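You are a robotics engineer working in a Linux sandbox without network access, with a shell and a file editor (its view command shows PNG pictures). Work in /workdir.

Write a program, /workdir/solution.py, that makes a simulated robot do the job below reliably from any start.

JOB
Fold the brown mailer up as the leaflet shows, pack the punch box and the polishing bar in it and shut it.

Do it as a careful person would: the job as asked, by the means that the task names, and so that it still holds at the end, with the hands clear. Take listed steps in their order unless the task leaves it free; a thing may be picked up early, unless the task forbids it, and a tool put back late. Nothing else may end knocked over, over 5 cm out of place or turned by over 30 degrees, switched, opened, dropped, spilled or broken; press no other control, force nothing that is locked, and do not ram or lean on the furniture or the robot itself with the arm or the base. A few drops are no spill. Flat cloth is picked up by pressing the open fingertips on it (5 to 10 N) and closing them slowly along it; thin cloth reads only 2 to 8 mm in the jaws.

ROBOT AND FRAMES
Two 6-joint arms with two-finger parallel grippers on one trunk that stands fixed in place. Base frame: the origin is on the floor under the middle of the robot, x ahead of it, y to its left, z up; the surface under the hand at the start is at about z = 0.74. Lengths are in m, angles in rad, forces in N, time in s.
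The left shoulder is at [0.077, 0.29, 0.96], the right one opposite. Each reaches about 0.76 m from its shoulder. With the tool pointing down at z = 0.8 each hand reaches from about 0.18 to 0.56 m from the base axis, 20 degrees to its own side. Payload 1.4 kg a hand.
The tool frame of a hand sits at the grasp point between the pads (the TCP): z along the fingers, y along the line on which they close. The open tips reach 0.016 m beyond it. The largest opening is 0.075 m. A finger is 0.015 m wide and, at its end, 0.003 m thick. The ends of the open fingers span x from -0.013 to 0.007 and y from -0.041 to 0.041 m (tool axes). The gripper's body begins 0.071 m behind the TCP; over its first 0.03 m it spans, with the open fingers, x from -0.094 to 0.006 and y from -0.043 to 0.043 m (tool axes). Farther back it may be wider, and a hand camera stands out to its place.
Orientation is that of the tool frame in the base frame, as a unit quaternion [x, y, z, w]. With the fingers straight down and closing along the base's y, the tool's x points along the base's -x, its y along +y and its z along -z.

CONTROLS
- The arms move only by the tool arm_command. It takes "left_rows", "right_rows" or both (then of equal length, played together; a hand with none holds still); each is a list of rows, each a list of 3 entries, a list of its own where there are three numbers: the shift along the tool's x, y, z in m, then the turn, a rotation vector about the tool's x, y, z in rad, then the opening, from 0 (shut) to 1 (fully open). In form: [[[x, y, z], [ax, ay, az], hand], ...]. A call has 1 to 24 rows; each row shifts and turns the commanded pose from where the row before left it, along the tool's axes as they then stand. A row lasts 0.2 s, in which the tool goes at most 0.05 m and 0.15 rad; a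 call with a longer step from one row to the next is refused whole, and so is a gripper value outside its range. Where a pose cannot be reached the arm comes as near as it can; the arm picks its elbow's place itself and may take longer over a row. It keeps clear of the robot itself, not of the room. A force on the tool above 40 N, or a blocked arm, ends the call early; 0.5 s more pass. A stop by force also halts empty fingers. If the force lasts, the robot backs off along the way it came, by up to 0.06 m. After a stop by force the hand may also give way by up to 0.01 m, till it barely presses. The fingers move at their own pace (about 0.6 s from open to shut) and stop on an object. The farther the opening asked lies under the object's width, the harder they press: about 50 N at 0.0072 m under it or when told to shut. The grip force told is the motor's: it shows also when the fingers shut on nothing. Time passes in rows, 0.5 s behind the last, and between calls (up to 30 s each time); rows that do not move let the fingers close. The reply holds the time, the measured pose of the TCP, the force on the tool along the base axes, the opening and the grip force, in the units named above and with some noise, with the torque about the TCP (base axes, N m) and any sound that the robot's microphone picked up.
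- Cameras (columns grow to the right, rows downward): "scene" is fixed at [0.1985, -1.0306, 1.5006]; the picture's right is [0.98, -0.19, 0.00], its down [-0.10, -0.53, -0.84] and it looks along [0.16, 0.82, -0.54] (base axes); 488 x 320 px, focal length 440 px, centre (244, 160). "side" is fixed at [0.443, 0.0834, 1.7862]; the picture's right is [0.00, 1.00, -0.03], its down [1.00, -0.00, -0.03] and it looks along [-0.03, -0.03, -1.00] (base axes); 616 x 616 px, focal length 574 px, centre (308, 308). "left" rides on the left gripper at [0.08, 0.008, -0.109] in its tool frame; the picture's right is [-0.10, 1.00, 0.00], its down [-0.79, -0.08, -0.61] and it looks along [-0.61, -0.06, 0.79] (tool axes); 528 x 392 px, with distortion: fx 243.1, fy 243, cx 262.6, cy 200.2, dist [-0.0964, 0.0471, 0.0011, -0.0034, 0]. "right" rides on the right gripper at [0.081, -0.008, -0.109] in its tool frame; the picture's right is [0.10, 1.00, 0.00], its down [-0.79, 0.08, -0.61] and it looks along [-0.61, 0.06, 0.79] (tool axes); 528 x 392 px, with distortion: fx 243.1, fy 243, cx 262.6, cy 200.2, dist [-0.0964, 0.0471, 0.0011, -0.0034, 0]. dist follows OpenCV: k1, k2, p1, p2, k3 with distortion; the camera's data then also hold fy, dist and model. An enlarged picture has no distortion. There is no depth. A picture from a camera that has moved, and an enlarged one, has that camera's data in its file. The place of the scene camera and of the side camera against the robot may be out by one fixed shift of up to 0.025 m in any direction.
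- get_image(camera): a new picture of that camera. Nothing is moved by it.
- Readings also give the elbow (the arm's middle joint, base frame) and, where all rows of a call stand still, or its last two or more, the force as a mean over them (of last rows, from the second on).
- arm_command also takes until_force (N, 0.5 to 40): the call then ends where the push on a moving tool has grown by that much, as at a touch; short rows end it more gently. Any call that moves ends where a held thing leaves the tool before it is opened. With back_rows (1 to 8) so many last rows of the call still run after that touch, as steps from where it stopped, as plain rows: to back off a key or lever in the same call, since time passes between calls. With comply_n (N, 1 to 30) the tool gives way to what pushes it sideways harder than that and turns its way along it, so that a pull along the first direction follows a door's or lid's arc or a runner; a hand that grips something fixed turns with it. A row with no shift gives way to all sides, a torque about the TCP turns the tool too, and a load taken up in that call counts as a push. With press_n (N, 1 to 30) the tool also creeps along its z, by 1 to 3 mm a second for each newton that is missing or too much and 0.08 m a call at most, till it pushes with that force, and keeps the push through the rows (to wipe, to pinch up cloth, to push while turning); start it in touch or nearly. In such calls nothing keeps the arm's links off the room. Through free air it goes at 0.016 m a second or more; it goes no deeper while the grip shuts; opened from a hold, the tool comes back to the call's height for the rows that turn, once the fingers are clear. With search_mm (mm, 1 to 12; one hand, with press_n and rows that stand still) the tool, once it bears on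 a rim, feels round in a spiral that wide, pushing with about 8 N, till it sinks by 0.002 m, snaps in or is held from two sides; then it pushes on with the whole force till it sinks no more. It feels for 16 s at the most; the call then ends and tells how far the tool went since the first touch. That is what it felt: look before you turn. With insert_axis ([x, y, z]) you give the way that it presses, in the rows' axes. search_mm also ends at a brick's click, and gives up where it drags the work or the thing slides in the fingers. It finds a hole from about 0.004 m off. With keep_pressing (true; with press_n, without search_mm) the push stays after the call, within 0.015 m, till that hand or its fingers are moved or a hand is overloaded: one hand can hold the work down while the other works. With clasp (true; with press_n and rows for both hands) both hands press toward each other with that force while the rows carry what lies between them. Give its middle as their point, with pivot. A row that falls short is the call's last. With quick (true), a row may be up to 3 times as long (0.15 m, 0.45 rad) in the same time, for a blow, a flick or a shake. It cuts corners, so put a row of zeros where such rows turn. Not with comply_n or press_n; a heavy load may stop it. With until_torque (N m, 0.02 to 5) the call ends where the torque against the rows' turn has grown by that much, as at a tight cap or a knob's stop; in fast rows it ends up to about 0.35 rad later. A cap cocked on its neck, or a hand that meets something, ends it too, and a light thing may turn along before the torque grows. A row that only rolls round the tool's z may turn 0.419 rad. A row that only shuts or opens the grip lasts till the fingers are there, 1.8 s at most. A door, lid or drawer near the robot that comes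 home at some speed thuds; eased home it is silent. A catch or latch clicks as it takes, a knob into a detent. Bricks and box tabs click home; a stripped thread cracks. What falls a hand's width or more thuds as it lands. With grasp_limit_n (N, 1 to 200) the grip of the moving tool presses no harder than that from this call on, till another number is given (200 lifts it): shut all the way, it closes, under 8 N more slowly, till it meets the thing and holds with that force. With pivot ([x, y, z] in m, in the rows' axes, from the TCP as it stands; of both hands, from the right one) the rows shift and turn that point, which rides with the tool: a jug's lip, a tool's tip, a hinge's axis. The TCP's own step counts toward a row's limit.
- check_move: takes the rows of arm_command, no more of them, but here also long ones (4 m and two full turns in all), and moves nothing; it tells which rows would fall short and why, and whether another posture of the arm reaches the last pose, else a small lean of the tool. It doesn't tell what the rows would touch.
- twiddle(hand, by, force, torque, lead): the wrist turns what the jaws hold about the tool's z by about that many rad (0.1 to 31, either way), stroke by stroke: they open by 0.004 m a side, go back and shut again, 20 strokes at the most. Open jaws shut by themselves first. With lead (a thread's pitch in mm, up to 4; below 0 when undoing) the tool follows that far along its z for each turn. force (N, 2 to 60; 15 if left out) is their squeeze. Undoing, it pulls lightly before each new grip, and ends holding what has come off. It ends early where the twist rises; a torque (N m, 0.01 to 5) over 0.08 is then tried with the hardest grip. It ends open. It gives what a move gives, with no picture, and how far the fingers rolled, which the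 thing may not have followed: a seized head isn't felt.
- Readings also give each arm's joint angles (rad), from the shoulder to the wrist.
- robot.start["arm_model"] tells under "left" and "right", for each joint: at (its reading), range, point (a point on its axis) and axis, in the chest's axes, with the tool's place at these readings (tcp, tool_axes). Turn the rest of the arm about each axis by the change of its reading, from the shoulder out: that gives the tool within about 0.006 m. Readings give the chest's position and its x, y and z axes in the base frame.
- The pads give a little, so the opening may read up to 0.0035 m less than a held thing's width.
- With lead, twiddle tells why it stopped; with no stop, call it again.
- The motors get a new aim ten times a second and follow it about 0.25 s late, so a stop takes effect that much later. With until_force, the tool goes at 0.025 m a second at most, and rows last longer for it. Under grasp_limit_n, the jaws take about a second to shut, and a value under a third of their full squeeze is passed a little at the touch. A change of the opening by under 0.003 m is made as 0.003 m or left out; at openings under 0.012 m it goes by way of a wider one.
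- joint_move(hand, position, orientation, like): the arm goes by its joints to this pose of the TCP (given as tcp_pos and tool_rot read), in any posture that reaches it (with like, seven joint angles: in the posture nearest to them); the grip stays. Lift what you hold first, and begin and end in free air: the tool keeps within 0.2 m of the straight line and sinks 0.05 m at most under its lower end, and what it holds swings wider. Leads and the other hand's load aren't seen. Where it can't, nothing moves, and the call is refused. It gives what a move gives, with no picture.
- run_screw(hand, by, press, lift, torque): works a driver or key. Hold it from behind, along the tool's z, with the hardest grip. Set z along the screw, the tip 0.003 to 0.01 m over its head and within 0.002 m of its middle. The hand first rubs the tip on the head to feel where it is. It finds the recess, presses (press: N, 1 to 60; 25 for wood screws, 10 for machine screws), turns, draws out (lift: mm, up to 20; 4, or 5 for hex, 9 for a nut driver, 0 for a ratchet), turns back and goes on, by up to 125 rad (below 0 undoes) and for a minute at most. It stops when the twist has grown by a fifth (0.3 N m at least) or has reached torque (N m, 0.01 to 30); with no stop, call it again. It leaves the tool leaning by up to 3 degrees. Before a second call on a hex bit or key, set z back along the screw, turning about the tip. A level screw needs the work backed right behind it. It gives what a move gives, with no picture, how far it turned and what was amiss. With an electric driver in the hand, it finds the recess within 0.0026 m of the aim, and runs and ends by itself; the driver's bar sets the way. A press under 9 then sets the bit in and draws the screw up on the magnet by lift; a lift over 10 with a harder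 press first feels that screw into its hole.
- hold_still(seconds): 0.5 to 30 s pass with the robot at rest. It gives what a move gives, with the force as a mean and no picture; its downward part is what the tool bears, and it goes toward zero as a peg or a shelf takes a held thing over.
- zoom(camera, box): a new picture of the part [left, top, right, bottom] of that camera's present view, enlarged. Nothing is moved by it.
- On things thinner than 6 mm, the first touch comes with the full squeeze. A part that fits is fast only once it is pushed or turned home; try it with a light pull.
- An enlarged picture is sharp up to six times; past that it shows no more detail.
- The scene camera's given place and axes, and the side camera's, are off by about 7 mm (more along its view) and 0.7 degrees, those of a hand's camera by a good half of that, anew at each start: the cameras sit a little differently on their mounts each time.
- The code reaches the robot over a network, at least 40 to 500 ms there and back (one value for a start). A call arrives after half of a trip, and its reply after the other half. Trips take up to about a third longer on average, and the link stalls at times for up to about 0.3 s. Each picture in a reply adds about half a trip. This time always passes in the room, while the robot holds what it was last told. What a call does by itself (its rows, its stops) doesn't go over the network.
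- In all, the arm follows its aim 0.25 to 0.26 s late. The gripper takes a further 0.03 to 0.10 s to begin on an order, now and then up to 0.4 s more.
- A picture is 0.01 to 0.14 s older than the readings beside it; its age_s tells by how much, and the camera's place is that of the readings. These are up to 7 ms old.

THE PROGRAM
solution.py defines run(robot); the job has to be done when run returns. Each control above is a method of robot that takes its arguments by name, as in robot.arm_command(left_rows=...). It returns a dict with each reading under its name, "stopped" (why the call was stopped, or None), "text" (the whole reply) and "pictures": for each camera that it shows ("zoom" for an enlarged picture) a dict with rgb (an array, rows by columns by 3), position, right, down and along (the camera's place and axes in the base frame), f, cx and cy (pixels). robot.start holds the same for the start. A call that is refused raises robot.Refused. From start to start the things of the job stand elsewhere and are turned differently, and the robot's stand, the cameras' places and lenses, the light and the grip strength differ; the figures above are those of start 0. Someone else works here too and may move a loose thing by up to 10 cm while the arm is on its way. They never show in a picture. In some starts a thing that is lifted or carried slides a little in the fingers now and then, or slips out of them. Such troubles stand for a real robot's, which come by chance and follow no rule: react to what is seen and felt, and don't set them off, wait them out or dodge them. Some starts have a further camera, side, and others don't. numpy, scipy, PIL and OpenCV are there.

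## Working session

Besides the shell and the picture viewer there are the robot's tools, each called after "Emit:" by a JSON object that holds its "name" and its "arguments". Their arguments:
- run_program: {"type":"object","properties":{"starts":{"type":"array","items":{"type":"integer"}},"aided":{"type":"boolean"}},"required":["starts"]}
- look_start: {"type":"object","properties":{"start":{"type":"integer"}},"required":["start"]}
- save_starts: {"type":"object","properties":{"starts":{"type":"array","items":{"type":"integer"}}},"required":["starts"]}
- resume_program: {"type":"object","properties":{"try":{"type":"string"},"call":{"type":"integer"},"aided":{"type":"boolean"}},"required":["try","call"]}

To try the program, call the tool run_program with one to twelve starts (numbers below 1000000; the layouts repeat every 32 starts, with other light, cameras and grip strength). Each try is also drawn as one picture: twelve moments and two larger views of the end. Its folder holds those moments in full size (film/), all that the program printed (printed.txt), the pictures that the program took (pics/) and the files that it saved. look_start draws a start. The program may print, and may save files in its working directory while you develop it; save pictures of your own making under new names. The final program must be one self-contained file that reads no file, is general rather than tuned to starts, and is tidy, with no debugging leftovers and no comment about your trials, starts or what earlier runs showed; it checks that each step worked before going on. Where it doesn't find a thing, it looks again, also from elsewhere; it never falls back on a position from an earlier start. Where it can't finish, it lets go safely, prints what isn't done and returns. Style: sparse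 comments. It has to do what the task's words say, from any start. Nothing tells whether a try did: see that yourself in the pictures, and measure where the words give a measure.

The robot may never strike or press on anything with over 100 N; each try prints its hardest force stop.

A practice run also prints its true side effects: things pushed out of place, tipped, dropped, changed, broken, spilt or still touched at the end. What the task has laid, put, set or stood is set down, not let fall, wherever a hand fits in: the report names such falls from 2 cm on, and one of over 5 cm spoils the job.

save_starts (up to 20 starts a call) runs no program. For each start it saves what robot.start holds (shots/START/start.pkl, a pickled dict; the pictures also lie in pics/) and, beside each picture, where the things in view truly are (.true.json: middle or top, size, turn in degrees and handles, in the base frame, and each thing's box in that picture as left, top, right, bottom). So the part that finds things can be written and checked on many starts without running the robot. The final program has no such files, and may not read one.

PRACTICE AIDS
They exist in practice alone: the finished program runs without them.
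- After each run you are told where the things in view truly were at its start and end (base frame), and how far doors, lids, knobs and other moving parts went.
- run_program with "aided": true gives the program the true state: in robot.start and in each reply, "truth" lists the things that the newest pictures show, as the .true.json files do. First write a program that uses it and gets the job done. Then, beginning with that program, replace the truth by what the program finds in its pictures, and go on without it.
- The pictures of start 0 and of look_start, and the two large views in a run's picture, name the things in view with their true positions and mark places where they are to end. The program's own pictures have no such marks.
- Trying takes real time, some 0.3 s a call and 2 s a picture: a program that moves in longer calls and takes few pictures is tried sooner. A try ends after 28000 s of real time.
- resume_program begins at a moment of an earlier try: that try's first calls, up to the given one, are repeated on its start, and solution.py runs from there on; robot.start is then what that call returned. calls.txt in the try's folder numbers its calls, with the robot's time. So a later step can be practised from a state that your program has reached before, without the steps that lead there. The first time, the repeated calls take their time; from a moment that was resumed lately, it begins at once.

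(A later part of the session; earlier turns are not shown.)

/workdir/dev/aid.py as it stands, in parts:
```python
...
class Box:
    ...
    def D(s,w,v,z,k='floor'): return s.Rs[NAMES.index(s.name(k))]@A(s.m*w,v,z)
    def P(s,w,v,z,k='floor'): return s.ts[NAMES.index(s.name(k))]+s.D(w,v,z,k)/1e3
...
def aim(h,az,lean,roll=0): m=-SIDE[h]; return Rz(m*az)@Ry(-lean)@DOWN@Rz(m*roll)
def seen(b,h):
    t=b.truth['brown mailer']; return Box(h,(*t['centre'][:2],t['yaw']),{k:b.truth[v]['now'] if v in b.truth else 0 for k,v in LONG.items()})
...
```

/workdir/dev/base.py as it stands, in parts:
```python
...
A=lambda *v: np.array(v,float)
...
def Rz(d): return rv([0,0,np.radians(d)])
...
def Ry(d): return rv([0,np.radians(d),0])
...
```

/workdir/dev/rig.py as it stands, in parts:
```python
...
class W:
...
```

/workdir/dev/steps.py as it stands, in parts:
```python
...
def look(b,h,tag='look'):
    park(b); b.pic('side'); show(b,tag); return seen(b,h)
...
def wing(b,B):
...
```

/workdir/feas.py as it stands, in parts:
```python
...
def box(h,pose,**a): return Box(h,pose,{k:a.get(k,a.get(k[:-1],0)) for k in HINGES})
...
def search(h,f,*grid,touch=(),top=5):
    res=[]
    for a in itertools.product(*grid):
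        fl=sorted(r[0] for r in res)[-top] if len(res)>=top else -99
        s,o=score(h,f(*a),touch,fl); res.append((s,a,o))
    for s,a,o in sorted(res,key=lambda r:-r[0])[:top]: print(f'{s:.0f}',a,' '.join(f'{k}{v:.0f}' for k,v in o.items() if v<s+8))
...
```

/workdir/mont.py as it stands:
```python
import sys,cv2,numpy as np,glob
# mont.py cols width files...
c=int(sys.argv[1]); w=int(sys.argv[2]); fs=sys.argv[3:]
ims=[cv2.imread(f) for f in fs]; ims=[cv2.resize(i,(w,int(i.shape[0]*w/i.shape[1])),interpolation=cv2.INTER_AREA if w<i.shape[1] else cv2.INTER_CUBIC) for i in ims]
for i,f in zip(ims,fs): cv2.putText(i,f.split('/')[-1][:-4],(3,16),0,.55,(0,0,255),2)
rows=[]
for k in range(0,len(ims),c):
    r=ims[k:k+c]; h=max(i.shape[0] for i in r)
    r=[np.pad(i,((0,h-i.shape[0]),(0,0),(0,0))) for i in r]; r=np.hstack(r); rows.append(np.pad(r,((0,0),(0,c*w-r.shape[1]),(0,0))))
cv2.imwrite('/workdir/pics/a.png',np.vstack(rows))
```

```bash
cd /workdir && cat dev/rig.py dev/aid.py dev/m.py mk.sh
```

```text
TIP=A(0,0,.016); KP=A(80,80,80,10,10,10); FRIC=A(.3,.55,.55,.06,.05,.05); L,R_='left','right'; OTHER={L:R_,R_:L}
class W:
    def __init__(s,p=None,R=None,g=None,F=None,a=None): s.p,s.R,s.g,s.F,s.a=p,R,g,F,a
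def corner(R,n,g=0):
    """From the middle of the fingertips to their corner that lies farthest against the normal n."""
    m=R.T@n; soft=lambda x:np.clip(x/.08,-1,1)
    return R@A(.0015-.0055*soft(m[0]),-(g*.0375+.003)*soft(m[1]),0)
class Rig:
    def __init__(s,robot):
        s.robot=robot; s.log=[]; s.cmd={}; s.nom={}; s.slack={}; s.truth={}; s.hint={}; s.r=robot.start
        for h in SIDE: s.sync(h)
        s.grip={h:min(1,s.r[h+'_opening']/.075) for h in SIDE}; s.n=0
        for k,v in RESUME.get(round(s.r['time'],1),{}).items(): setattr(s,k,v)
        if DRY: s.cmd={h:(lambda q:fk(h,q))(s.q_of(h,*s.nom[h][:2])) for h in SIDE}
        s.take(robot.start,0)
    def take(s,r,n=1):
        if 'left_tcp_pos' in r: s.r=r
        s.n+=n; s.truth={**s.truth,**{t['name'].replace('brown mailer ',''):t for t in r.get('truth',[])}}
        s.log.append(dict(state=dict(cmd=dict(s.cmd),nom=dict(s.nom),slack=dict(s.slack),grip=dict(s.grip),truth=s.truth,n=s.n),r={k:v for k,v in s.r.items() if k not in('pictures','text')},pics=r.get('pictures'),truth=r.get('truth')))
        if n and (x:={k:v for k,v in r.items() if not re.match('left[_ ]|right[_ ]|chest|time|stopped|text|truth|pictures|taken|.*times; it',k)}): print('EXTRA',str(x)[:300])
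        return r
    def pose(s,h): return np.array(s.r[h+'_tcp_pos']),Rot.from_quat(s.r[h+'_tool_rot']).as_matrix()
    def sync(s,h): s.cmd[h]=s.pose(h); s.nom[h]=(*s.tip(h),Z3); s.slack[h]=np.zeros(6)
    def q_of(s,h,tip,R):
        q=true_ik(h,CAL[h],tip-R@TIP,R)
        if q is None: raise RuntimeError(f'no ik {h} {tip}')
        return q
    def at(s,h,q):
        p,R=true_tool(h,CAL[h],q); return p+R@TIP,R
    def tip(s,h): return s.at(h,ik(h,*s.pose(h)))
    def Jt(s,h,q):
        J=jac(h,q); return J[:3]+np.cross(J[3:].T,fk(h,q)[1]@TIP).T
    def rows(s,h,pts):
        out=[]; q0=s.q_of(h,*s.nom[h][:2])
        for p,R,g,F,a in pts:
            q=s.q_of(h,p,R); s.slack[h]=np.clip(s.slack[h]+(q-q0)/.004,-1,1); q0=q
            qc=q+(s.Jt(h,q).T@F+.8*FRIC*s.slack[h])/KP
            if np.any(qc<QLO) or np.any(qc>QHI) or qc[2]<BEND+.1: raise RuntimeError(f'limit {h} {qc.round(2)} {p}')
            out.append((*fk(h,qc),g,a)); s.nom[h]=(p,R,F)
        return out
    def line(s,h,*wps,v=.03,w=.09,f=3):
        p,R,F=s.nom[h]; g=s.grip[h]; out=[]
        for wp in wps:
            if not isinstance(wp,W): wp=W(wp)
            p1=p if wp.p is None else wp.p; R1=R if wp.R is None else wp.R; F1=F if wp.F is None else np.array(wp.F,float); g=g if wp.g is None else wp.g
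            d=logm(R.T@R1); n=int(np.ceil(max(1,np.linalg.norm(p1-p)/v,np.linalg.norm(d)/w,np.linalg.norm(F1-F)/f)-1e-6))
            out+=[(p+(p1-p)*k/n,R@rv(d*k/n),g,F+(F1-F)*k/n,wp.a if k==n else None) for k in range(1,n+1)]; p,R,F=p1,R1,F1
        s.grip[h]=g; return s.rows(h,out)
    def swing(s,h,tip,R,g=None):
        q0=s.q_of(h,*s.nom[h][:2]); q1=s.q_of(h,tip,R); n=max(1,int(np.abs(q1-q0).max()/.115)); s.grip[h]=g=s.grip[h] if g is None else g
        while True:
            P=[s.at(h,q0+(q1-q0)*k/n) for k in range(n+1)]
            if all(np.linalg.norm(a[0]-c[0])<.036 and np.linalg.norm(logm(a[1].T@c[1]))<.115 for a,c in zip(P,P[1:])): return s.rows(h,[(*x,g,Z3,None) for x in P[1:]])
            n+=1
    def play(s,opt={},**paths):
        n=max(len(v) for v in paths.values()); paths={h:v+[v[-1]]*(n-len(v)) for h,v in paths.items()}
        for i in range(0,n,24):
            a={}; s.hint=[[v[k][3] for v in paths.values()] for k in range(i,min(n,i+24))]
            for h,v in paths.items():
                p,R=s.cmd[h]; rows=[]
                for p1,R1,g,_ in v[i:i+24]:
                    rows.append([(R.T@(p1-p)).tolist(),logm(R.T@R1).tolist(),float(g)]); p,R=p1,R1
                a[h+'_rows']=rows; s.cmd[h]=(p,R)
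            r=s.take(s.robot.arm_command(**a,**opt))
            if short:=[v for k,v in r.items() if 'out of reach' in k]: r['stopped']=r['stopped'] or str(short)
            if r['stopped']:
                for h in SIDE: s.sync(h)
                raise RuntimeError('STOP '+r['stopped'])
        return r
    def go(s,h,*wps,**kw): return s.play(**{h:s.line(h,*wps,**kw)})
    def run(s,h,rows,**opt): return s.play(opt,**{h:rows})
    def wait(s,t): s.take(s.robot.hold_still(seconds=t))
    def pic(s,cam): return s.take(s.robot.get_image(camera=cam))['pictures'][cam]
    def zoom_at(s,c,name,P,half):
        u,v=c.project(P); k=c.f[0]*half/np.linalg.norm(P-c.p); Wd,H=c.size; kx=k*Wd/H
        return s.take(s.robot.zoom(camera=name,box=[int(max(0,u-kx)),int(max(0,v-k)),int(min(Wd,u+kx)),int(min(H,v+k))]))['pictures']['zoom']
    def force(s,h):
        q=ik(h,*s.pose(h)); tau=KP*(ik(h,*s.cmd[h])-q)
        return np.linalg.lstsq(s.Jt(h,q).T/FRIC[:,None],tau/FRIC,rcond=None)[0]
    def save(s): pickle.dump(s.log,open('log.pkl','wb'))
LONG={'front':'front wall','back':'back wall','lid':'lid','tuck':'tuck flap'}
for n_,w_ in(('L','left'),('R','right')): LONG.update({k+n_:w_+' '+v for k,v in dict(fear='front ear',bear='back ear',outer='outer wall',top='wall top',inner='inner wall',wing='lid wing').items()})
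class Box:
    """The mailer as the hand h sees it: w runs toward that hand's side, v toward the lid, in mm and degrees."""
    def __init__(s,h,pose,a,rock=0,lift=0):
        s.h,s.pose,s.a,s.m=h,tuple(pose),a,-SIDE[h]
        Rs,ts=place((*pose[:2],np.radians(pose[2])),np.radians([a[k] for k in HINGES]))
        o=ts[0]+Rs[0]@A(0,.0475,0); r=rv(-Rs[0][:,0]*np.radians(rock)); s.Rs,s.ts=r@Rs,o+(ts-o)@r.T+UP*lift/1e3
    def name(s,k): return k if k in PANELS else k+s.h[0].upper()
    def __getitem__(s,k): return s.a[s.name(k)]
    def to(s,pose=None,rock=0,lift=0,h=None,**a): return Box(h or s.h,pose or s.pose,{**s.a,**{s.name(k):v for k,v in a.items()}},rock,lift)
    def D(s,w,v,z,k='floor'): return s.Rs[NAMES.index(s.name(k))]@A(s.m*w,v,z)
    def P(s,w,v,z,k='floor'): return s.ts[NAMES.index(s.name(k))]+s.D(w,v,z,k)/1e3
    def grip(s,k,w,v,d,cam,g=None,F=None):
        z=s.D(cos(d),sin(d),0,k); x=cam*s.D(sin(d),-cos(d),0,k)
        return W(s.P(w,v,0,k),np.stack([x,np.cross(z,x),z],1),g,F,s.hint())
    def hint(s): return {**s.a,'pose':s.pose}
def aim(h,az,lean,roll=0): m=-SIDE[h]; return Rz(m*az)@Ry(-lean)@DOWN@Rz(m*roll)
def seen(b,h):
    t=b.truth['brown mailer']; return Box(h,(*t['centre'][:2],t['yaw']),{k:b.truth[v]['now'] if v in b.truth else 0 for k,v in LONG.items()})
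def show(b,tag,*hs):
    N=seen(b,R_); t=b.truth['brown mailer']; x=f"#{b.n} {tag} box {t['centre'][0]*1e3:.0f},{t['centre'][1]*1e3:.0f},{t['yaw']:.0f}"+(f" tilt{t['tilt']} z{t['centre'][2]*1e3-741:.0f}" if t['tilt'] else '')
    last=getattr(b,'shown',{}); x+=' '+' '.join(f"{k}={v:.0f}" for k,v in N.a.items() if abs(v-last.get(k,0))>1.5); b.shown={k:v if abs(v-last.get(k,0))>1.5 else last.get(k,0) for k,v in N.a.items()}
    R=Rz(t['yaw'])
    for h in hs: x+=f" |{h[0]} {((b.tip(h)[0]-N.ts[0])@R*1e3).round(0)} e{((b.tip(h)[0]-b.nom[h][0])@R*1e3).round(0)} F{(b.force(h)@R).round(1)} o{b.r[h+'_opening']*1e3:.0f}"
    print(re.sub(' +',' ',x.replace('. ',' ').replace('.]',']')).replace('[ ','['))
def run(robot):
    b=Rig(robot)
    try: main(b)
    except RuntimeError as e:
        if DRY: raise
        print('ERR',e)
    finally: b.save()
def hcam(b,h):
    c=Cam(b.log[0]['pics'][h] if b.log[0]['pics'] and h in b.log[0]['pics'] else b.pic(h)); c.p,c.R=true_cam(h,CAL[h],ik(h,*b.pose(h))); return c
def soft(b,f,*a,**k):
    try: return f(*a,**k)
    except RuntimeError as e:
        if 'STOP' not in str(e): raise
        print(e)
DRY=False
def main(b):
    pack(b,seen(b,L),'punch box',0); pack(b,look(b,R_),'polishing bar',17); wing(b,look(b,L)); look(b,L)
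#!/bin/bash
# mk.sh [-r run call] files...
cd /workdir; RES="RESUME={}"
if [ "$1" = -r ]; then RES=$(python3 - "$2" "$3" <<'P'
import sys,glob,pickle
L=pickle.load(open(glob.glob(f'runs/{sys.argv[1]}*/log.pkl')[0],'rb')); e=[e for e in L if e['state']['n']==int(sys.argv[2])][-1]
pickle.dump(e,open('resume.pkl','wb'))
print(f"class _R(dict):\n    def get(s,k,d): return pickle.loads({pickle.dumps(e['state'])!r})\nRESUME=_R()")
P
); shift 3; else rm -f resume.pkl; fi
(cat dev/base.py dev/kin.py dev/model.py dev/arm.py dev/cal15.py; echo "$RES"; cat dev/rig.py dev/aid.py "$@") > solution.py
```

```bash
cd /workdir && cat dev/base.py dev/kin.py dev/model.py dev/arm.py dev/cal15.py
```

```text
import itertools, json, pickle, time, re, numpy as np, cv2
from scipy.spatial.transform import Rotation as Rot
np.set_printoptions(precision=4,suppress=True,linewidth=200)
A=lambda *v: np.array(v,float)
def rv(v): return Rot.from_rotvec(v).as_matrix()
def logm(R): return Rot.from_matrix(R).as_rotvec()
def unit(v): v=np.asarray(v,float); return v/np.linalg.norm(v)
DOWN=np.diag([-1.,1,-1]); Z3=np.zeros(3); UP=A(0,0,1)
def Rz(d): return rv([0,0,np.radians(d)])
def Rx(d): return rv([np.radians(d),0,0])
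def Ry(d): return rv([0,np.radians(d),0])
sin=lambda d:np.sin(np.radians(d)); cos=lambda d:np.cos(np.radians(d))
SIDE={'left':1,'right':-1}
QLO=A(-2.583,-1.536,.035,-1.536,.035,-2.059); QHI=A(3.019,2.059,3.054,1.536,3.107,2.059)
UPPER,FORE,BEND,WRIST,TOOL=.264,.2522,.2402,.074,A(.0438,0,.1665)
def shoulder(h): return A(.06,.3*SIDE[h],.96)
def fk(h,q,links=False):
    s=SIDE[h]; a=-s*q[0]; e=A(np.cos(a),np.sin(a),0); n=A(-e[1],e[0],0); Z=A(0,0,1)
    d=lambda t:e*np.sin(t)+Z*np.cos(t)
    S=shoulder(h)+.02*e; E=S+UPPER*d(q[1]); J=E+FORE*d(q[1]+q[2]-BEND); t=q[1]+q[2]+q[3]; W=J+WRIST*d(t)
    k=d(t-np.pi/2)
    R=np.stack([-k,n,d(t)],1)@rv([-s*(q[4]-np.pi/2),0,0])@rv([0,0,-s*q[5]])
    if links: return S,E,J,W,W+R@TOOL,R
    return W+R@TOOL,R
def ik(h,p,R):
    s=SIDE[h]; W=np.asarray(p)-R@TOOL-shoulder(h); a=np.arctan2(W[1],W[0])
    e=A(np.cos(a),np.sin(a),0); n=A(-e[1],e[0],0); z=R[:,2]
    q5=np.pi/2+s*np.arcsin(np.clip(z@n,-1,1)); t=np.arctan2(z@e,z[2])%(2*np.pi)
    r=np.hypot(W[0],W[1])-.02-WRIST*np.sin(t); hh=W[2]-WRIST*np.cos(t); L=np.hypot(r,hh)
    c=(L*L-UPPER**2-FORE**2)/(2*UPPER*FORE)
    if abs(c)>1: return None
    b=np.arccos(c); q2=np.arctan2(r,hh)-np.arctan2(FORE*np.sin(b),UPPER+FORE*c)
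    k=e*np.sin(t-np.pi/2)+A(0,0,np.cos(t-np.pi/2)); y=np.cross(z,-k)
    return A(-s*a,q2,b+BEND,t-q2-b-BEND,q5,-s*np.arctan2(R[:,0]@y,R[:,0]@-k))
def margin(h,p,R):
    q=ik(h,p,R)
    return -9 if q is None else min(np.min(q-QLO),np.min(QHI-q),q[2]-BEND-.15)
def jac(h,q):
    p,R=fk(h,q); J=np.zeros((6,6))
    for i in range(6):
        d=np.zeros(6); d[i]=1e-5; p1,R1=fk(h,q+d); J[:3,i]=(p1-p)/1e-5; J[3:,i]=logm(R1@R.T)/1e-5
    return J
def mirror(half): return half+[(-u,v) for u,v in half[::-1]]
def build_panels():
    """name: (parent, hinge point, hinge axis, outline) of the flat blank, in mm."""
    ear=[(75,50),(114,50),(117.5,53.5),(117.5,87.7),(93.5,102.5),(75,103.5)]
    notch=[(-11,-106.3),(-9.5,-100.8),(-5.5,-96.8),(0,-95.5)]
    P={'floor':(None,None,None,mirror([(78,-47.5),(78,47.5)])),
       'front':('floor',(0,-47.5),(-1,0),mirror([(-u,v) for u,v in notch[:3][::-1]]+[(75,-106.3),(75,-47.5)])),
       'back':('floor',(0,47.5),(1,0),mirror([(75,47.5),(75,106.5)])),
       'lid':('back',(0,106.5),(1,0),mirror([(67,106.5),(67,198)])),
       'tuck':('lid',(0,198),(1,0),mirror([(62,198),(62,229.5),(59.3,239.5),(52,246.8),(42,249.5)]))}
    for n,s in(('R',1),('L',-1)):
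        side={'fear':('front',75,[(u,-v) for u,v in ear]),'bear':('back',75,ear),
              'outer':('floor',78,[(78,-48.6),(137.3,-48.6),(137.3,48.6),(78,48.6)]),
              'top':('outer'+n,137.3,[(137.3,-44.3),(144.2,-44.3),(144.2,44.3),(137.3,44.3)]),
              'inner':('top'+n,144.2,[(144.2,-44.3),(200.7,-41.5),(200.7,41.5),(144.2,44.3)]),
              'wing':('lid',67,[(67,107.5),(84.5,112),(101,125),(116.3,146.5),(116.3,172.5),(67,190)])}
        for k,(parent,u,poly) in side.items(): P[k+n]=(parent,(s*u,0),(0,-s),[(s*a,c) for a,c in poly])
    out={}
    for k,(parent,at,axis,poly) in P.items():
        poly=np.array(poly,float)/1e3
        if np.sum(poly[:,0]*np.roll(poly[:,1],-1)-poly[:,1]*np.roll(poly[:,0],-1))<0: poly=poly[::-1]
        out[k]=(parent,at and A(*at,0)/1e3,axis and A(*axis,0),poly)
    return out
PANELS=build_panels(); NAMES=list(PANELS); HINGES=NAMES[1:]; HALF=.0015; TABLE=.74
def inside(poly,X,grow=0):
    a=poly[:,None]; c=np.roll(poly,-1,0)[:,None]; dy=c[...,1]-a[...,1]
    hit=((a[...,1]>X[:,1])!=(c[...,1]>X[:,1]))&(X[:,0]<a[...,0]+(X[:,1]-a[...,1])*(c[...,0]-a[...,0])/np.where(dy==0,1,dy))
    return hit.sum(0)%2==1
def edge_samples(step=.005):
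    rows=[]
    for i,(k,(_,_,_,poly)) in enumerate(PANELS.items()):
        loops=[poly]
        if k=='floor': loops+=[A((s*71.3-2.4,-11),(s*71.3-2.4,11),(s*71.3+2.4,11),(s*71.3+2.4,-11))/1e3 for s in(1,-1)]
        for loop in loops:
            for a,c in zip(loop,np.roll(loop,-1,0)):
                L=np.linalg.norm(c-a); t=(c-a)/L; n=max(1,int(round(L/step)))
                for x in a+(c-a)*((np.arange(n)+.5)/n)[:,None]:
                    o=(x+A(t[1],-t[0])*.0004)[None]
                    crease=any(inside(q[3],o)[0] for kk,q in PANELS.items() if kk!=k)
                    tab=k[:5]=='inner' and abs(x[0])>.2 and abs(x[1])<.012
                    if not tab: rows.append((i,*x,*t,crease))
    r=np.array(rows); z=np.zeros((len(r),1))
    return r[:,0].astype(int),np.hstack([r[:,1:3],z]),np.hstack([r[:,3:5],z]),r[:,5]>0
E_PANEL,E_POINT,E_DIR,E_CREASE=edge_samples()
def place(pose,angles):
    """Rotation and shift of each panel in the base frame."""
    Rs=[rv([0,0,pose[2]])]; ts=[A(pose[0],pose[1],TABLE+HALF)]
    for k,a in zip(HINGES,angles):
        parent,at,axis,_=PANELS[k]; j=NAMES.index(parent); r=rv(axis*a)
        Rs.append(Rs[j]@r); ts.append(ts[j]+Rs[j]@(at-r@at))
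    return np.array(Rs),np.array(ts)
class Cam:
    def __init__(s,pic):
        s.p=np.array(pic['position']); s.R=Rot.from_matrix(np.stack([pic['right'],pic['down'],pic['along']],1)).as_matrix()
        s.f=A(pic['f'],pic.get('fy',pic['f'])); s.c=A(pic['cx'],pic['cy'])-.5; s.dist=pic.get('dist'); s.rgb=pic['rgb']; s.size=A(*s.rgb.shape[1::-1])
    def pixel(s,X):
        z=np.maximum(X[...,2:],1e-3); m=X[...,:2]/z
        if s.dist is not None:
            k1,k2,p1,p2,_=s.dist; x,y=m[...,0],m[...,1]; r=np.minimum(x*x+y*y,4); g=1+k1*r+k2*r*r
            m=np.stack([x*g+2*p1*x*y+p2*(r+2*x*x),y*g+p1*(r+2*y*y)+2*p2*x*y],-1)
        return m*s.f+s.c
    def project(s,X): return s.pixel((X-s.p)@s.R)
def hidden(X,eye,Rs,ts,own=None,gap=.002):
    """Which of the points X lie behind a panel, and which have a panel behind them."""
    front=np.zeros(len(X),bool); behind=front.copy(); L=np.linalg.norm(X-eye,axis=1)
    for i,k in enumerate(NAMES):
        e=(eye-ts[i])@Rs[i]; d=(X-eye)@Rs[i]; t=(np.sign(e[2])*HALF-e[2])/np.where(np.abs(d[:,2])<1e-9,1e-9,d[:,2])
        hit=inside(PANELS[k][3],e[:2]+t[:,None]*d[:,:2])&(t>0)
        if own is not None: hit&=own!=i
        front|=hit&((1-t)*L>gap); behind|=hit&((1-t)*L<=gap)
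    return front,behind
MOUNT={'left':(A(.080,.008,-.109),rv(np.radians([-28.45,-31.38,91.8]))),'right':(A(.080,-.008,-.1085),rv(np.radians([-30.58,-27.72,81.1])))}
def true_tool(h,c,q):
    p,R=fk(h,q+c[:6]); r=rv(c[9:12]); S=shoulder(h)
    return S+c[6:9]+r@(p-S),r@R
def true_ik(h,c,p,R):
    r=rv(c[9:12]).T; S=shoulder(h); q=ik(h,S+r@(p-S-c[6:9]),r@R)
    return None if q is None else q-c[:6]
def true_cam(h,c,q):
    p,R=true_tool(h,c,q); return p+R@(MOUNT[h][0]+c[12:15]),R@rv(c[15:18])@MOUNT[h][1]
def cam_q(h,p,R):
    R=R@MOUNT[h][1].T; return ik(h,p-R@MOUNT[h][0],R)
def tip_points(s): return A(*[(x,s*(37.5+y),z) for x,z,t in((7,16,2.6),(-4,16,2.6),(7,-8,6),(-25,-8,6)) for y in(0,t)])/1e3
def finger_tips(h,cam,rgb):
    """Pixels of the two open fingertips in a hand's picture."""
    g=cv2.resize(rgb.max(2).astype('f4'),None,fx=4,fy=4,interpolation=cv2.INTER_LINEAR); out=[]
    for s in(-1,1):
        uv=cam.pixel((tip_points(s)-MOUNT[h][0])@MOUNT[h][1]); u,v=np.round((uv[0]+.5)*4).astype(int)
        m=np.zeros((104,120),'u1'); cv2.fillConvexPoly(m,cv2.convexHull(np.round(((uv+.5)*4-.5-[u-60,v-24])*16).astype('i4')),1,shift=4)
        k=np.ones((13,13),'u1'); inner=(m-cv2.erode(m,k)).astype('f4'); outer=(cv2.dilate(m,k)-m).astype('f4')
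        w=g[v-124:v+180,u-160:u+160]; dark=np.percentile(w,4); w=np.clip((w-dark-20)/110,0,1).astype('f4')
        score=cv2.matchTemplate(w,outer/outer.sum()-inner/inner.sum(),cv2.TM_CCORR); _,best,_,at=cv2.minMaxLoc(score)
        if best<.4: return None
        out.append(uv[0]+(A(*at)-100)/4)
    return np.array(out)
CAL={h:np.array(v) for h,v in {'left': [-0.00096, -0.00112, 0.0163, -0.03421, -0.00977, 0.08013, -0.00472, 0.00344, 0.00102, 0.00871, -0.00992, 0.00013, 0.00451, -0.00134, -0.00601, 0.00513, -0.00183, -0.00206], 'right': [-0.00482, 0.01405, 0.01044, 0.00627, -0.01284, -0.02703, 0.0035, 0.0026, 0.00265, -0.0089, -0.01806, -0.00068, 0.00207, 0.00247, -0.01137, -0.0028, -0.0048, -0.00146]}.items()}
```

```bash
cd /workdir && cat dry.py feas.py lay.py; ls runs | tail -5; ls runs/043_start15
```

```text
"""Kinematic dry run of solution.py with clearances: dry.py [start] [dx]"""
import sys,os,pickle,json,glob,io,contextlib,numpy as np
from scipy.spatial import cKDTree
n=sys.argv[1] if len(sys.argv)>1 else '15'
G={}; exec(compile(open('solution.py').read(),'solution.py','exec'),G); globals().update({k:G[k] for k in('rv','Rot','A','ik','fk','margin','PANELS','NAMES','HINGES','place','inside','LONG','SIDE','true_tool','CAL')})
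G['DRY']=True; G['KP']=G['KP']*1e6
if len(sys.argv)>2: G['EDGE']=float(sys.argv[2])
def shell(x,y,z,d=9):
    g=np.stack(np.meshgrid(*[np.linspace(a,b,max(2,int((b-a)/d)+1)) for a,b in(x,y,z)],indexing='ij'),-1)
    m=np.ones(g.shape[:3],bool); m[1:-1,1:-1,1:-1]=False; return g[m]
FIN=[]
for z in np.arange(16,-59,-3.):
    x0=np.interp(-z,(-16,10,30,45,50),(-4,-27,-44,-69,-90)); t=np.interp(-z,(-16,10,30,48),(3,6,13.5,20))
    for x in np.linspace(x0,7,int((7-x0)/5)+2): FIN+=[(x,0,z),(x,t*(1 if x>-30 else .6),z)]
FIN=np.array(FIN)
RIGID=np.vstack([shell((-94,7),(-42,42),(-101,-60)),[(-43+30*np.cos(a),30*np.sin(a),z) for a in np.arange(0,6.28,.35) for z in range(-200,-100,10)],shell((0,70),(-10,10),(-128,-116)),shell((66,106),(-26,26),(-138,-106))])
def balls(h,q):
    S,E,J,W,_,_=fk(h,q,True); u=lambda v:v/np.linalg.norm(v); n=u(np.cross([0,0,1],W-S)); k=np.cross(u(W-J),n); E=E+.057*np.cross(u(J-E),n)
    return np.array([[*(a+(c-a)*t),r] for a,c,r,m in((W+.04*k,W+.088*k,.04,3),(W,J,.032,3),(J,E,.046,12)) for t in np.linspace(0,1,m)])
def apart(a,aa,c,ca):
    ta,tc=cKDTree(a),cKDTree(c)
    return min(ta.query(c,distance_upper_bound=.06)[0].min(),(ta.query(ca[:,:3])[0]-ca[:,3]).min(),(tc.query(aa[:,:3])[0]-aa[:,3]).min(),(np.linalg.norm(aa[:,None,:3]-ca[:,:3],axis=2)-aa[:,3:]-ca[:,3]).min()-.015)
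def cloud(h,p,R,o):
    q=ik(h,p,R); pt,Rt=true_tool(h,CAL[h],q); f=FIN+[0,o*500,0]; X=np.vstack([f,f*[1,-1,1],RIGID])/1e3
    S,E,J,W,_,_=fk(h,q,True); d=pt-p
    arm=balls(h,q)
    return pt+X@Rt.T,X[:,2],arm
def panel_dist(X,Rs,ts,far=.012):
    out={}
    for i,k in enumerate(NAMES):
        Y=(X-ts[i])@Rs[i]; poly=PANELS[k][3]; Y=Y[(np.abs(Y[:,2])<far)&(Y[:,:2]>poly.min(0)-far).all(1)&(Y[:,:2]<poly.max(0)+far).all(1)]
        if not len(Y): continue
        a=poly[:,None]; e=np.roll(poly,-1,0)[:,None]-a; t=np.clip(((Y[:,:2]-a)*e).sum(2)/(e*e).sum(2),0,1)
        d=np.where(inside(poly,Y[:,:2]),0,np.linalg.norm(Y[:,:2]-a-t[...,None]*e,axis=2).min(0))
        out[k]=(np.hypot(d,np.maximum(np.abs(Y[:,2])-.0015,0))).min()
    return out
class Mock:
    def __init__(s):
        s.start=pickle.load(open(f'shots/{n}/start.pkl','rb')); T={}
        for f in glob.glob(f'shots/{n}/pics/*.true.json'):
            d=json.load(open(f))
            for t in (d if isinstance(d,list) else d['things']): T[t['name']]=t
        if os.path.exists('resume.pkl'):
            e=pickle.load(open('resume.pkl','rb')); s.start.update(e['r']); T={t['name']:t for t in e['state']['truth'].values()}
            for h,(p,R,F) in e['state']['nom'].items(): pass
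        for k,v in LONG.items(): T.setdefault('brown mailer '+v,{'name':'brown mailer '+v,'now':0})
        s.T=T; s.start['truth']=list(T.values()); s.r={k:v for k,v in s.start.items() if k!='pictures'}; s.r['stopped']=None; s.n=0
    def hint(s,a):
        for k,v in (a or {}).items():
            if k=='pose': s.T['brown mailer'].update(centre=[v[0],v[1],.741],yaw=v[2])
            else: s.T['brown mailer '+LONG[k]]['now']=v
    def arm_command(s,left_rows=None,right_rows=None,**kw):
        b=sys._getframe(1).f_locals['s']; s.n+=1; bad={}
        if not hasattr(s,'P'): s.P={h:(b.log[0]['state']['cmd'][h]) for h in SIDE}
        def note(k,d,lim):
            if d<lim: bad[k]=min(bad.get(k,9),d)
        for i in range(len(left_rows or right_rows)):
            for a in b.hint[i]: s.hint(a)
            for h,rows in(('left',left_rows),('right',right_rows)):
                if not rows: continue
                d,w,g=rows[i]; p,R=s.P[h]; assert s.n+i==1 or np.linalg.norm(d)<=.05 and np.linalg.norm(w)<=.15,(d,w)
                s.P[h]=p,R=p+R@d,R@rv(w); s.r[h+'_tcp_pos']=p.tolist(); s.r[h+'_tool_rot']=Rot.from_matrix(R).as_quat().tolist(); s.r[h+'_opening']=g*.075
                note(h[0]+' joint(mrad)',margin(h,p,R),.08)
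            C={h:cloud(h,*s.P[h],s.r[h+'_opening']) for h in SIDE}; (a,_,aa),(c,_,ca)=C.values()
            note('HANDS',apart(a,aa,c,ca),.015)
            m=s.T['brown mailer']; Rs,ts=place((*m['centre'][:2],np.radians(m['yaw'])),np.radians([s.T['brown mailer '+LONG[k]]['now'] for k in HINGES]))
            for h,(X,z,arm) in C.items():
                note(h[0]+' PLATE',np.linalg.norm(np.maximum(np.maximum(A(-.1,-.34,.84)-X,X-A(.185,.34,.875)),0),axis=1).min(),.012)
                on=X[(z<-.012)&(X[:,0]>G.get('EDGE',0)-.005)]
                if len(on): note(h[0]+' table',on[:,2].min()-.74,.008)
                for k,d in panel_dist(X[z<-.056],Rs,ts).items(): note(h[0]+' BODY-'+k,d,.005)
                for k,d in panel_dist(arm[:,:3],Rs,ts,.06).items(): note(h[0]+' ARM-'+k,d-.04,.005)
                if 'FIN' in os.environ:
                    for k,d in panel_dist(X[(z>=-.056)&(z<.0)],Rs,ts).items(): note(h[0]+' fin-'+k,d,.0006)
            s.r['time']+=.2
        s.r['time']+=.7
        if bad: print(f'call {s.n} {line()}:',', '.join(f'{k} {v*1e3:.0f}' for k,v in bad.items()),file=sys.stderr)
        return dict(s.r)
    def get_image(s,camera): return dict(s.r,pictures={camera:s.start['pictures'][camera]})
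    def zoom(s,camera,box): return dict(s.r,pictures={'zoom':s.start['pictures'][camera]})
    def hold_still(s,seconds): s.r['time']+=seconds; return dict(s.r)
OFF=open('solution.py').read().split('DRY=False\n')[0].count('\n')+1
def line():
    f=sys._getframe(); o=[]
    while f:
        if f.f_code.co_filename=='solution.py' and f.f_lineno>OFF: o.append(f'{f.f_code.co_name}:{f.f_lineno-OFF}')
        f=f.f_back
    return '<'.join(o[:2])
G['Rig'].save=lambda s:None
m=Mock()
try:
    with contextlib.redirect_stdout(io.StringIO()): G['run'](m)
    print('dry ok',m.n,'calls',round(m.r['time']),'s')
except RuntimeError as e:
    import traceback; print('FAIL',e,[f'{f.name}:{f.lineno-OFF}' for f in traceback.extract_tb(e.__traceback__) if f.filename=='solution.py' and f.lineno>OFF])
import numpy as np,re,itertools
from scipy.spatial import cKDTree
for f in('base','kin','model','arm'): exec(open(f'dev/{f}.py').read())
RESUME={}
for f in('rig','aid'): exec(open(f'dev/{f}.py').read())
src=open('dry.py').read(); exec(src[src.index('def shell'):src.index('def cloud')])
def box(h,pose,**a): return Box(h,pose,{k:a.get(k,a.get(k[:-1],0)) for k in HINGES})
def cloud(h,w,g=0):
    g=w.g if w.g is not None else g
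    p=w.p-w.R@TIP; f=FIN+[0,g*37.5,0]; X=np.vstack([f,f*[1,-1,1],RIGID])/1e3; q=ik(h,p,w.R)
    if q is None: return None
    _,E,J,W_,_,_=fk(h,q,True); arm=balls(h,q)
    return p+X@w.R.T,X[:,2],arm,margin(h,p,w.R)*57.3
def pdist(X,B,skip=(),far=.02):
    out={}
    for i,k in enumerate(NAMES):
        if k in skip: continue
        Y=(X-B.ts[i])@B.Rs[i]; poly=PANELS[k][3]; Y=Y[(np.abs(Y[:,2])<far)&(Y[:,:2]>poly.min(0)-far).all(1)&(Y[:,:2]<poly.max(0)+far).all(1)]
        if not len(Y): continue
        a=poly[:,None]; e=np.roll(poly,-1,0)[:,None]-a; t=np.clip(((Y[:,:2]-a)*e).sum(2)/(e*e).sum(2),0,1)
        d=np.where(inside(poly,Y[:,:2]),0,np.linalg.norm(Y[:,:2]-a-t[...,None]*e,axis=2).min(0))
        out[k]=(np.hypot(d,np.maximum(np.abs(Y[:,2])-.0015,0))).min()*1e3
    return out
pl=lambda X:np.linalg.norm(np.maximum(np.maximum(A(-.1,-.34,.84)-X,X-A(.185,.34,.875)),0),axis=1).min()*1e3
def score(h,seq,touch=(),floor=-99):
    """seq: (Box, W, other hand's W or None)"""
    o={}
    def note(k,v): o[k]=min(o.get(k,999),v)
    C=[cloud(h,w) for _,w,_ in seq]
    if any(c is None for c in C): return -99,{}
    for X,z,arm,J in C:
        note('J',J-6); note('table',min((X[z<-.012,2].min()-.74)*1e3,(arm[:,2].min()-.74)*1e3-35)); note('plate',min(pl(X),pl(arm[:,:3])-35)-5)
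    if min(o.values())<floor: return min(o.values()),o
    for (B,w,ow),(X,z,arm,J) in zip(seq,C):
        t=[B.name(k) for k in touch]
        for k,d in pdist(X[z<-.058],B).items(): note(k,d)
        for k,d in pdist(arm[:,:3],B,far=.07).items(): note('a-'+k,d-42)
        for k,d in pdist(X[(z>=-.058)&(z<-.008)],B,t).items(): note('f-'+k,d*1.5)
        if ow is not None:
            c,_,ca,_=cloud(OTHER[h],ow)
            note('hands',1e3*apart(X,arm,c,ca)-5)
        if min(o.values())<floor: break
    return min(o.values()),o
def search(h,f,*grid,touch=(),top=5):
    res=[]
    for a in itertools.product(*grid):
        fl=sorted(r[0] for r in res)[-top] if len(res)>=top else -99
        s,o=score(h,f(*a),touch,fl); res.append((s,a,o))
    for s,a,o in sorted(res,key=lambda r:-r[0])[:top]: print(f'{s:.0f}',a,' '.join(f'{k}{v:.0f}' for k,v in o.items() if v<s+8))
def press(p,R,g=0): return W(p-corner(R,UP,g)+UP*HALF,R,g)
import glob,json,numpy as np
def truth(n):
    T={}
    for f in glob.glob(f'shots/{n}/pics/*.true.json'):
        d=json.load(open(f))
        for t in (d if isinstance(d,list) else d['things']): T[t['name']]=t
    return T
if __name__=='__main__':
  for n in range(32):
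    T=truth(n); print(n,*[f"({T[k]['centre'][0]:.2f},{T[k]['centre'][1]:.2f},{T[k]['yaw']:.0f})" for k in('brown mailer','punch box','polishing bar')],[k for k in T if not k.startswith('brown') and k not in('punch box','polishing bar')])
039_start15
040_start15
041_start15
042_start15
043_start15
calls.txt
film
film.png
log.pkl
pics
printed.txt
solution.py
```

```bash
cd /workdir && cat dev/m.py && ./mk.sh -r 043 168 dev/steps.py dev/m.py && python3 dry.py 15
```

```text
def main(b):
    pack(b,seen(b,L),'punch box',0); pack(b,look(b,R_),'polishing bar',17); wing(b,look(b,L)); look(b,L)
dry ok 27 calls 463 scall 3 pack:132<main:147: l BODY-tuck 4
call 4 pack:133<main:147: l ARM-tuck -24
call 5 pack:134<main:147: l ARM-tuck -24
call 12 pack:133<main:147: r ARM-tuck -10
call 13 pack:134<main:147: r ARM-tuck -10
call 18 wing:142<main:147: r ARM-tuck 1
call 19 wing:142<main:147: r ARM-tuck 1
call 20 wing:144<main:147: r ARM-tuck 1, r BODY-tuck 0
call 21 wing:144<main:147: r ARM-tuck 0
call 22 wing:144<main:147: r ARM-tuck 0
call 23 wing:144<main:147: l BODY-tuck 0, r ARM-tuck 0
call 24 wing:145<main:147: l BODY-tuck 3, r ARM-tuck 0
call 25 wing:145<main:147: r ARM-tuck 0
call 26 unsteady:109<wing:145: r ARM-tuck 0
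```

```bash
cd /workdir && cat > t.py <<'E'
exec(open('feas.py').read())
h=L
for st in(dict(back=60,lid=10,tuck=55,wing=90),dict(back=65,lid=12,tuck=60,wing=90),dict(back=68,lid=17,tuck=0,wing=0)):
    def f(x,lean,yo,tilt,w,v):
        B=box(h,(x,0,-90),front=89,fear=90,bear=90,outer=90,top=90,inner=90,**st)
        R=Rz(-yo)@Ry(-tilt)@aim(h,90,lean); c=B.P(0,v,6)+Rz(-yo)@B.D(w,0,0)/1e3+R[:,2]*A(1,1,0)*.006
        return [(B,W(c+UP*z,R,.6),None) for z in(0,.02,.04,.06,.09)]
    print(st); search(h,f,(.44,),(10,20,30,38),(-15,0,10,15),(0,6),(0,15),(0,6),top=6)
E
time python3 t.py
```

```text
{'back': 60, 'lid': 10, 'tuck': 55, 'wing': 90}
4 (0.44, 30, 0, 6, 0, 6) front7 wingL8 a-tuck4 f-front8
4 (0.44, 30, -15, 0, 0, 6) front10 a-tuck4 f-front4
3 (0.44, 20, 0, 6, 0, 6) wingR9 a-tuck3 f-front8
3 (0.44, 10, 0, 6, 0, 6) wingR7 a-tuck3 f-front9
3 (0.44, 10, 15, 6, 0, 0) a-tuck6 f-front3
2 (0.44, 30, 0, 6, 15, 6) front7 wingL6 a-tuck2 f-front8
{'back': 65, 'lid': 12, 'tuck': 60, 'wing': 90}
1 (0.44, 20, -15, 6, 0, 6) wingR7 a-tuck1 f-front1 tuck4
0 (0.44, 20, -15, 6, 0, 0) a-tuck3 f-front0
0 (0.44, 20, -15, 6, 15, 0) a-tuck4 f-front0
0 (0.44, 20, -15, 6, 15, 6) a-tuck1 f-front0 tuck6
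0 (0.44, 30, -15, 6, 0, 0) front6 f-front0
0 (0.44, 30, -15, 6, 0, 6) front5 a-tuck8 f-front0
{'back': 68, 'lid': 17, 'tuck': 0, 'wing': 0}
0 (0.44, 20, -15, 6, 0, 0) a-tuck4 f-front0
0 (0.44, 20, -15, 6, 15, 0) a-tuck6 f-front0
0 (0.44, 20, -15, 6, 15, 6) a-tuck1 f-front0
0 (0.44, 30, -15, 6, 0, 0) front6 f-front0
0 (0.44, 30, -15, 6, 0, 6) front5 f-front0
0 (0.44, 30, -15, 6, 15, 0) front6 f-front0
real	0m4.244s
user	0m4.262s
sys	0m0.070s
```

```bash
cd /workdir && ls runs/043_start15/film && python3 mont.py 2 700 runs/043_start15/film/*0[369]*.png runs/043_start15/film/*11*.png 2>&1 | tail -1
```

```text
00_351s.png
01_351s.png
02_372s.png
03_372s.png
04_372s.png
05_395s.png
06_395s.png
07_417s.png
08_417s.png
09_417s.png
10_417s.png
11_417s.png
```

View /workdir/runs/043_start15/film.png

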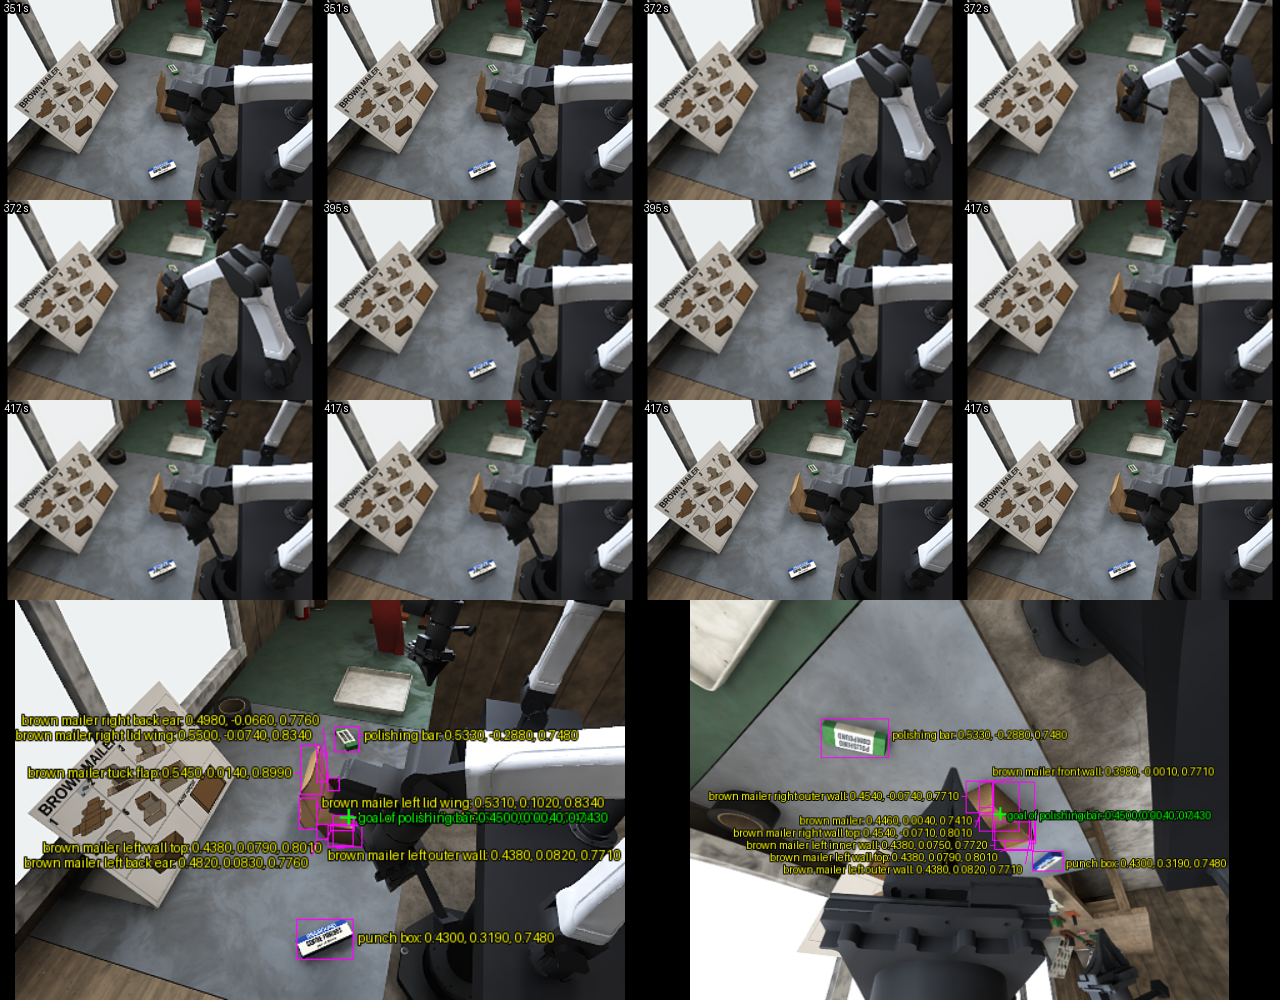

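```bash
cd /workdir && cat > dev/m.py <<'E'
DRY=False
def main(b):
    wing(b,seen(b,L)); look(b,L)
E
./mk.sh -r 043 168 dev/steps.py dev/m.py && FIN=1 python3 dry.py 15
```

```text
dry ok 12 calls 418 scall 1 steady:75<wing:136: r fin-front 0
call 2 wing:141<main:148: r fin-front 0
call 3 wing:142<main:148: l fin-wingL 0, r fin-front 0, r ARM-tuck 1
call 4 wing:142<main:148: l fin-wingL 0, r ARM-tuck 1, r fin-front 0
call 5 wing:144<main:148: l fin-wingL 0, r ARM-tuck 1, r fin-front 0, r BODY-tuck 0
call 6 wing:144<main:148: r ARM-tuck 0, r fin-front 0, l fin-wingL 0
call 7 wing:144<main:148: r ARM-tuck 0, r fin-front 0
call 8 wing:144<main:148: l BODY-tuck 0, r ARM-tuck 0, r fin-front 0, l fin-wingL 0
call 9 wing:145<main:148: l BODY-tuck 3, r ARM-tuck 0, r fin-front 0
call 10 wing:145<main:148: r ARM-tuck 0, r fin-front 0
call 11 unsteady:109<wing:145: r ARM-tuck 0
```

Emit:
{"name": "resume_program", "arguments": {"try": "043_start15", "call": 168, "aided": true}}

```text
start 15: the program ran to its end; ended at 419 s after 14 calls; force stops 0; side effects: none; picture: runs/044_start15/film.png
truly, at the start (base frame, m): brown mailer middle [0.432, 0.01, 0.741], turned -82.0 degrees; punch box middle [0.43, 0.319, 0.748], turned -140.0 degrees; brown mailer inside top [0.436, 0.011, 0.743], turned -82.0 degrees; polishing bar middle [0.533, -0.288, 0.748], turned -51.0 degrees; brown mailer left front ear middle [0.343, 0.093, 0.741], turned to -0.0 degrees (shut 90.0, open 0.0); brown mailer left outer wall middle [0.416, 0.117, 0.741], turned to -0.0 degrees (shut 90.0, open 0.0); brown mailer left wall top middle [0.411, 0.149, 0.741], turned to -0.0 degrees (shut 90.0, open 0.0); brown mailer left inner wall middle [0.407, 0.181, 0.741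], turned to -0.0 degrees (shut 90.0, open 0.0); brown mailer front wall middle [0.356, -0.001, 0.741], turned to 0.0 degrees (shut 90.0, open 0.0); brown mailer left back ear middle [0.493, 0.116, 0.741], turned to 0.0 degrees (shut 90.0, open 0.0); brown mailer right front ear middle [0.372, -0.096, 0.741], turned to -0.0 degrees (shut 90.0, open 0.0); brown mailer back wall middle [0.509, 0.021, 0.741], turned to -0.0 degrees (shut 90.0, open 0.0); brown mailer right outer wall middle [0.448, -0.097, 0.741], turned to -0.0 degrees (shut 90.0, open 0.0); brown mailer left lid wing middle [0.57, 0.12, 0.741], turned to 0.0 degrees (shut 90.0, open 0.0); brown mailer right wall top middle [0.453, -0.129, 0.741], turned to -0.0 degrees (shut 90.0, open 0.0); brown mailer right back ear middle [0.521, -0.073, 0.741], turned to 0.0 degrees (shut 90.0, open 0.0)
truly, at the end (base frame, m): brown mailer middle [0.445, 0.005, 0.741], turned -84.0 degrees; punch box middle [0.43, 0.319, 0.748], turned -140.0 degrees; brown mailer inside top [0.449, 0.005, 0.743], turned -84.0 degrees; polishing bar middle [0.533, -0.288, 0.748], turned -51.0 degrees; brown mailer left lid wing middle [0.504, 0.099, 0.843], turned to 15.5 degrees (shut 90.0, open 0.0); brown mailer left wall top middle [0.436, 0.079, 0.801], turned to 89.8 degrees (shut 90.0, open 0.0); brown mailer left front ear middle [0.409, 0.076, 0.77], turned to 89.4 degrees (shut 90.0, open 0.0); brown mailer right wall top middle [0.453, -0.07, 0.801], turned to 87.5 degrees (shut 90.0, open 0.0); brown mailer left outer wall middle [0.436, 0.083, 0.771], turned to 89.5 degrees (shut 90.0, open 0.0); brown mailer left inner wall middle [0.437, 0.076, 0.772], turned to 89.5 degrees (shut 90.0, open 0.0); brown mailer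 left back ear middle [0.474, 0.084, 0.775], turned to 89.2 degrees (shut 90.0, open 0.0); brown mailer right outer wall middle [0.454, -0.073, 0.771], turned to 89.5 degrees (shut 90.0, open 0.0); brown mailer right lid wing middle [0.529, -0.075, 0.842], turned to 0.2 degrees (shut 90.0, open 0.0); brown mailer right inner wall middle [0.453, -0.066, 0.772], turned to 91.8 degrees (shut 90.0, open 0.0); brown mailer right back ear middle [0.491, -0.066, 0.775], turned to 89.2 degrees (shut 90.0, open 0.0); brown mailer tuck flap middle [0.528, 0.014, 0.913], turned to 0.6 degrees (shut 90.0, open 0.0)
truly, parts that move: brown mailer left front ear turns from 90 (shut) to 0 (open) degrees: -0 at the start, -0 to 90 on the way, 89.4 at the end; brown mailer left outer wall turns from 90 (shut) to 0 (open) degrees: -0 at the start, -0 to 90.4 on the way, 89.5 at the end; brown mailer left wall top turns from 90 (shut) to 0 (open) degrees: -0 at the start, -0 to 90.2 on the way, 89.8 at the end; brown mailer left inner wall turns from 90 (shut) to 0 (open) degrees: -0 at the start, -0 to 96.2 on the way, 89.5 at the end; brown mailer front wall turns from 90 (shut) to 0 (open) degrees: 0 at the start, 0 to 91.3 on the way, 89.4 at the end; brown mailer left back ear turns from 90 (shut) to 0 (open) degrees: 0 at the start, 0 to 90.2 on the way, 89.2 at the end; brown mailer right front ear turns from 90 (shut) to 0 (open) degrees: -0 at the start, -0 to -0 on the way, -0 at the end; brown mailer back wall turns from 90 (shut) to 0 (open) degrees: -0 at the start, -0 to 69.1 on the way, 69 at the end
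#171 back box 445,4,-84 tilt2 z2 front=91 back=68 lid=34 fearL=89 bearL=89 outerL=90 topL=90 innerL=90 wingL=12 fearR=89 bearR=89 outerR=90 topR=88 innerR=92 |l [-103 53 93] e[2 -2 -3] F[-0.8 -1.5 -0 ] o0
#172 back box 445,5,-83 tilt2 z2 wingL=19 |l [-103 45 97] e[-4 3 -4] F[0.6 -1.9 -0.2] o0
#173 wing box 445,5,-83 tilt2 z2 |l [-91 1 76] e[6 -23 -9] F[0.8 0.2 -0.1] o10
#174 wing box 445,5,-84 tilt1 z1 lid=13 wingL=15 |l [-57 25 94] e[16 -4 6] F[0.1 0.1 -0 ] o44
#175 wing box 445,5,-84 front=89 |l [-39 39 99] e[7 8 9] F[0.7 0.5 -1.7] o43
#176 wing box 445,5,-84 |l [-34 36 91] e[-1 1 -1] F[0.7 0.3 -0.9] o18
#177 waited box 445,5,-84 |l [-34 36 91] e[-0 1 -1] F[0.7 0.3 -0.8] o18
#179 out box 445,5,-84 lid=11
#182 look box 445,5,-84
```

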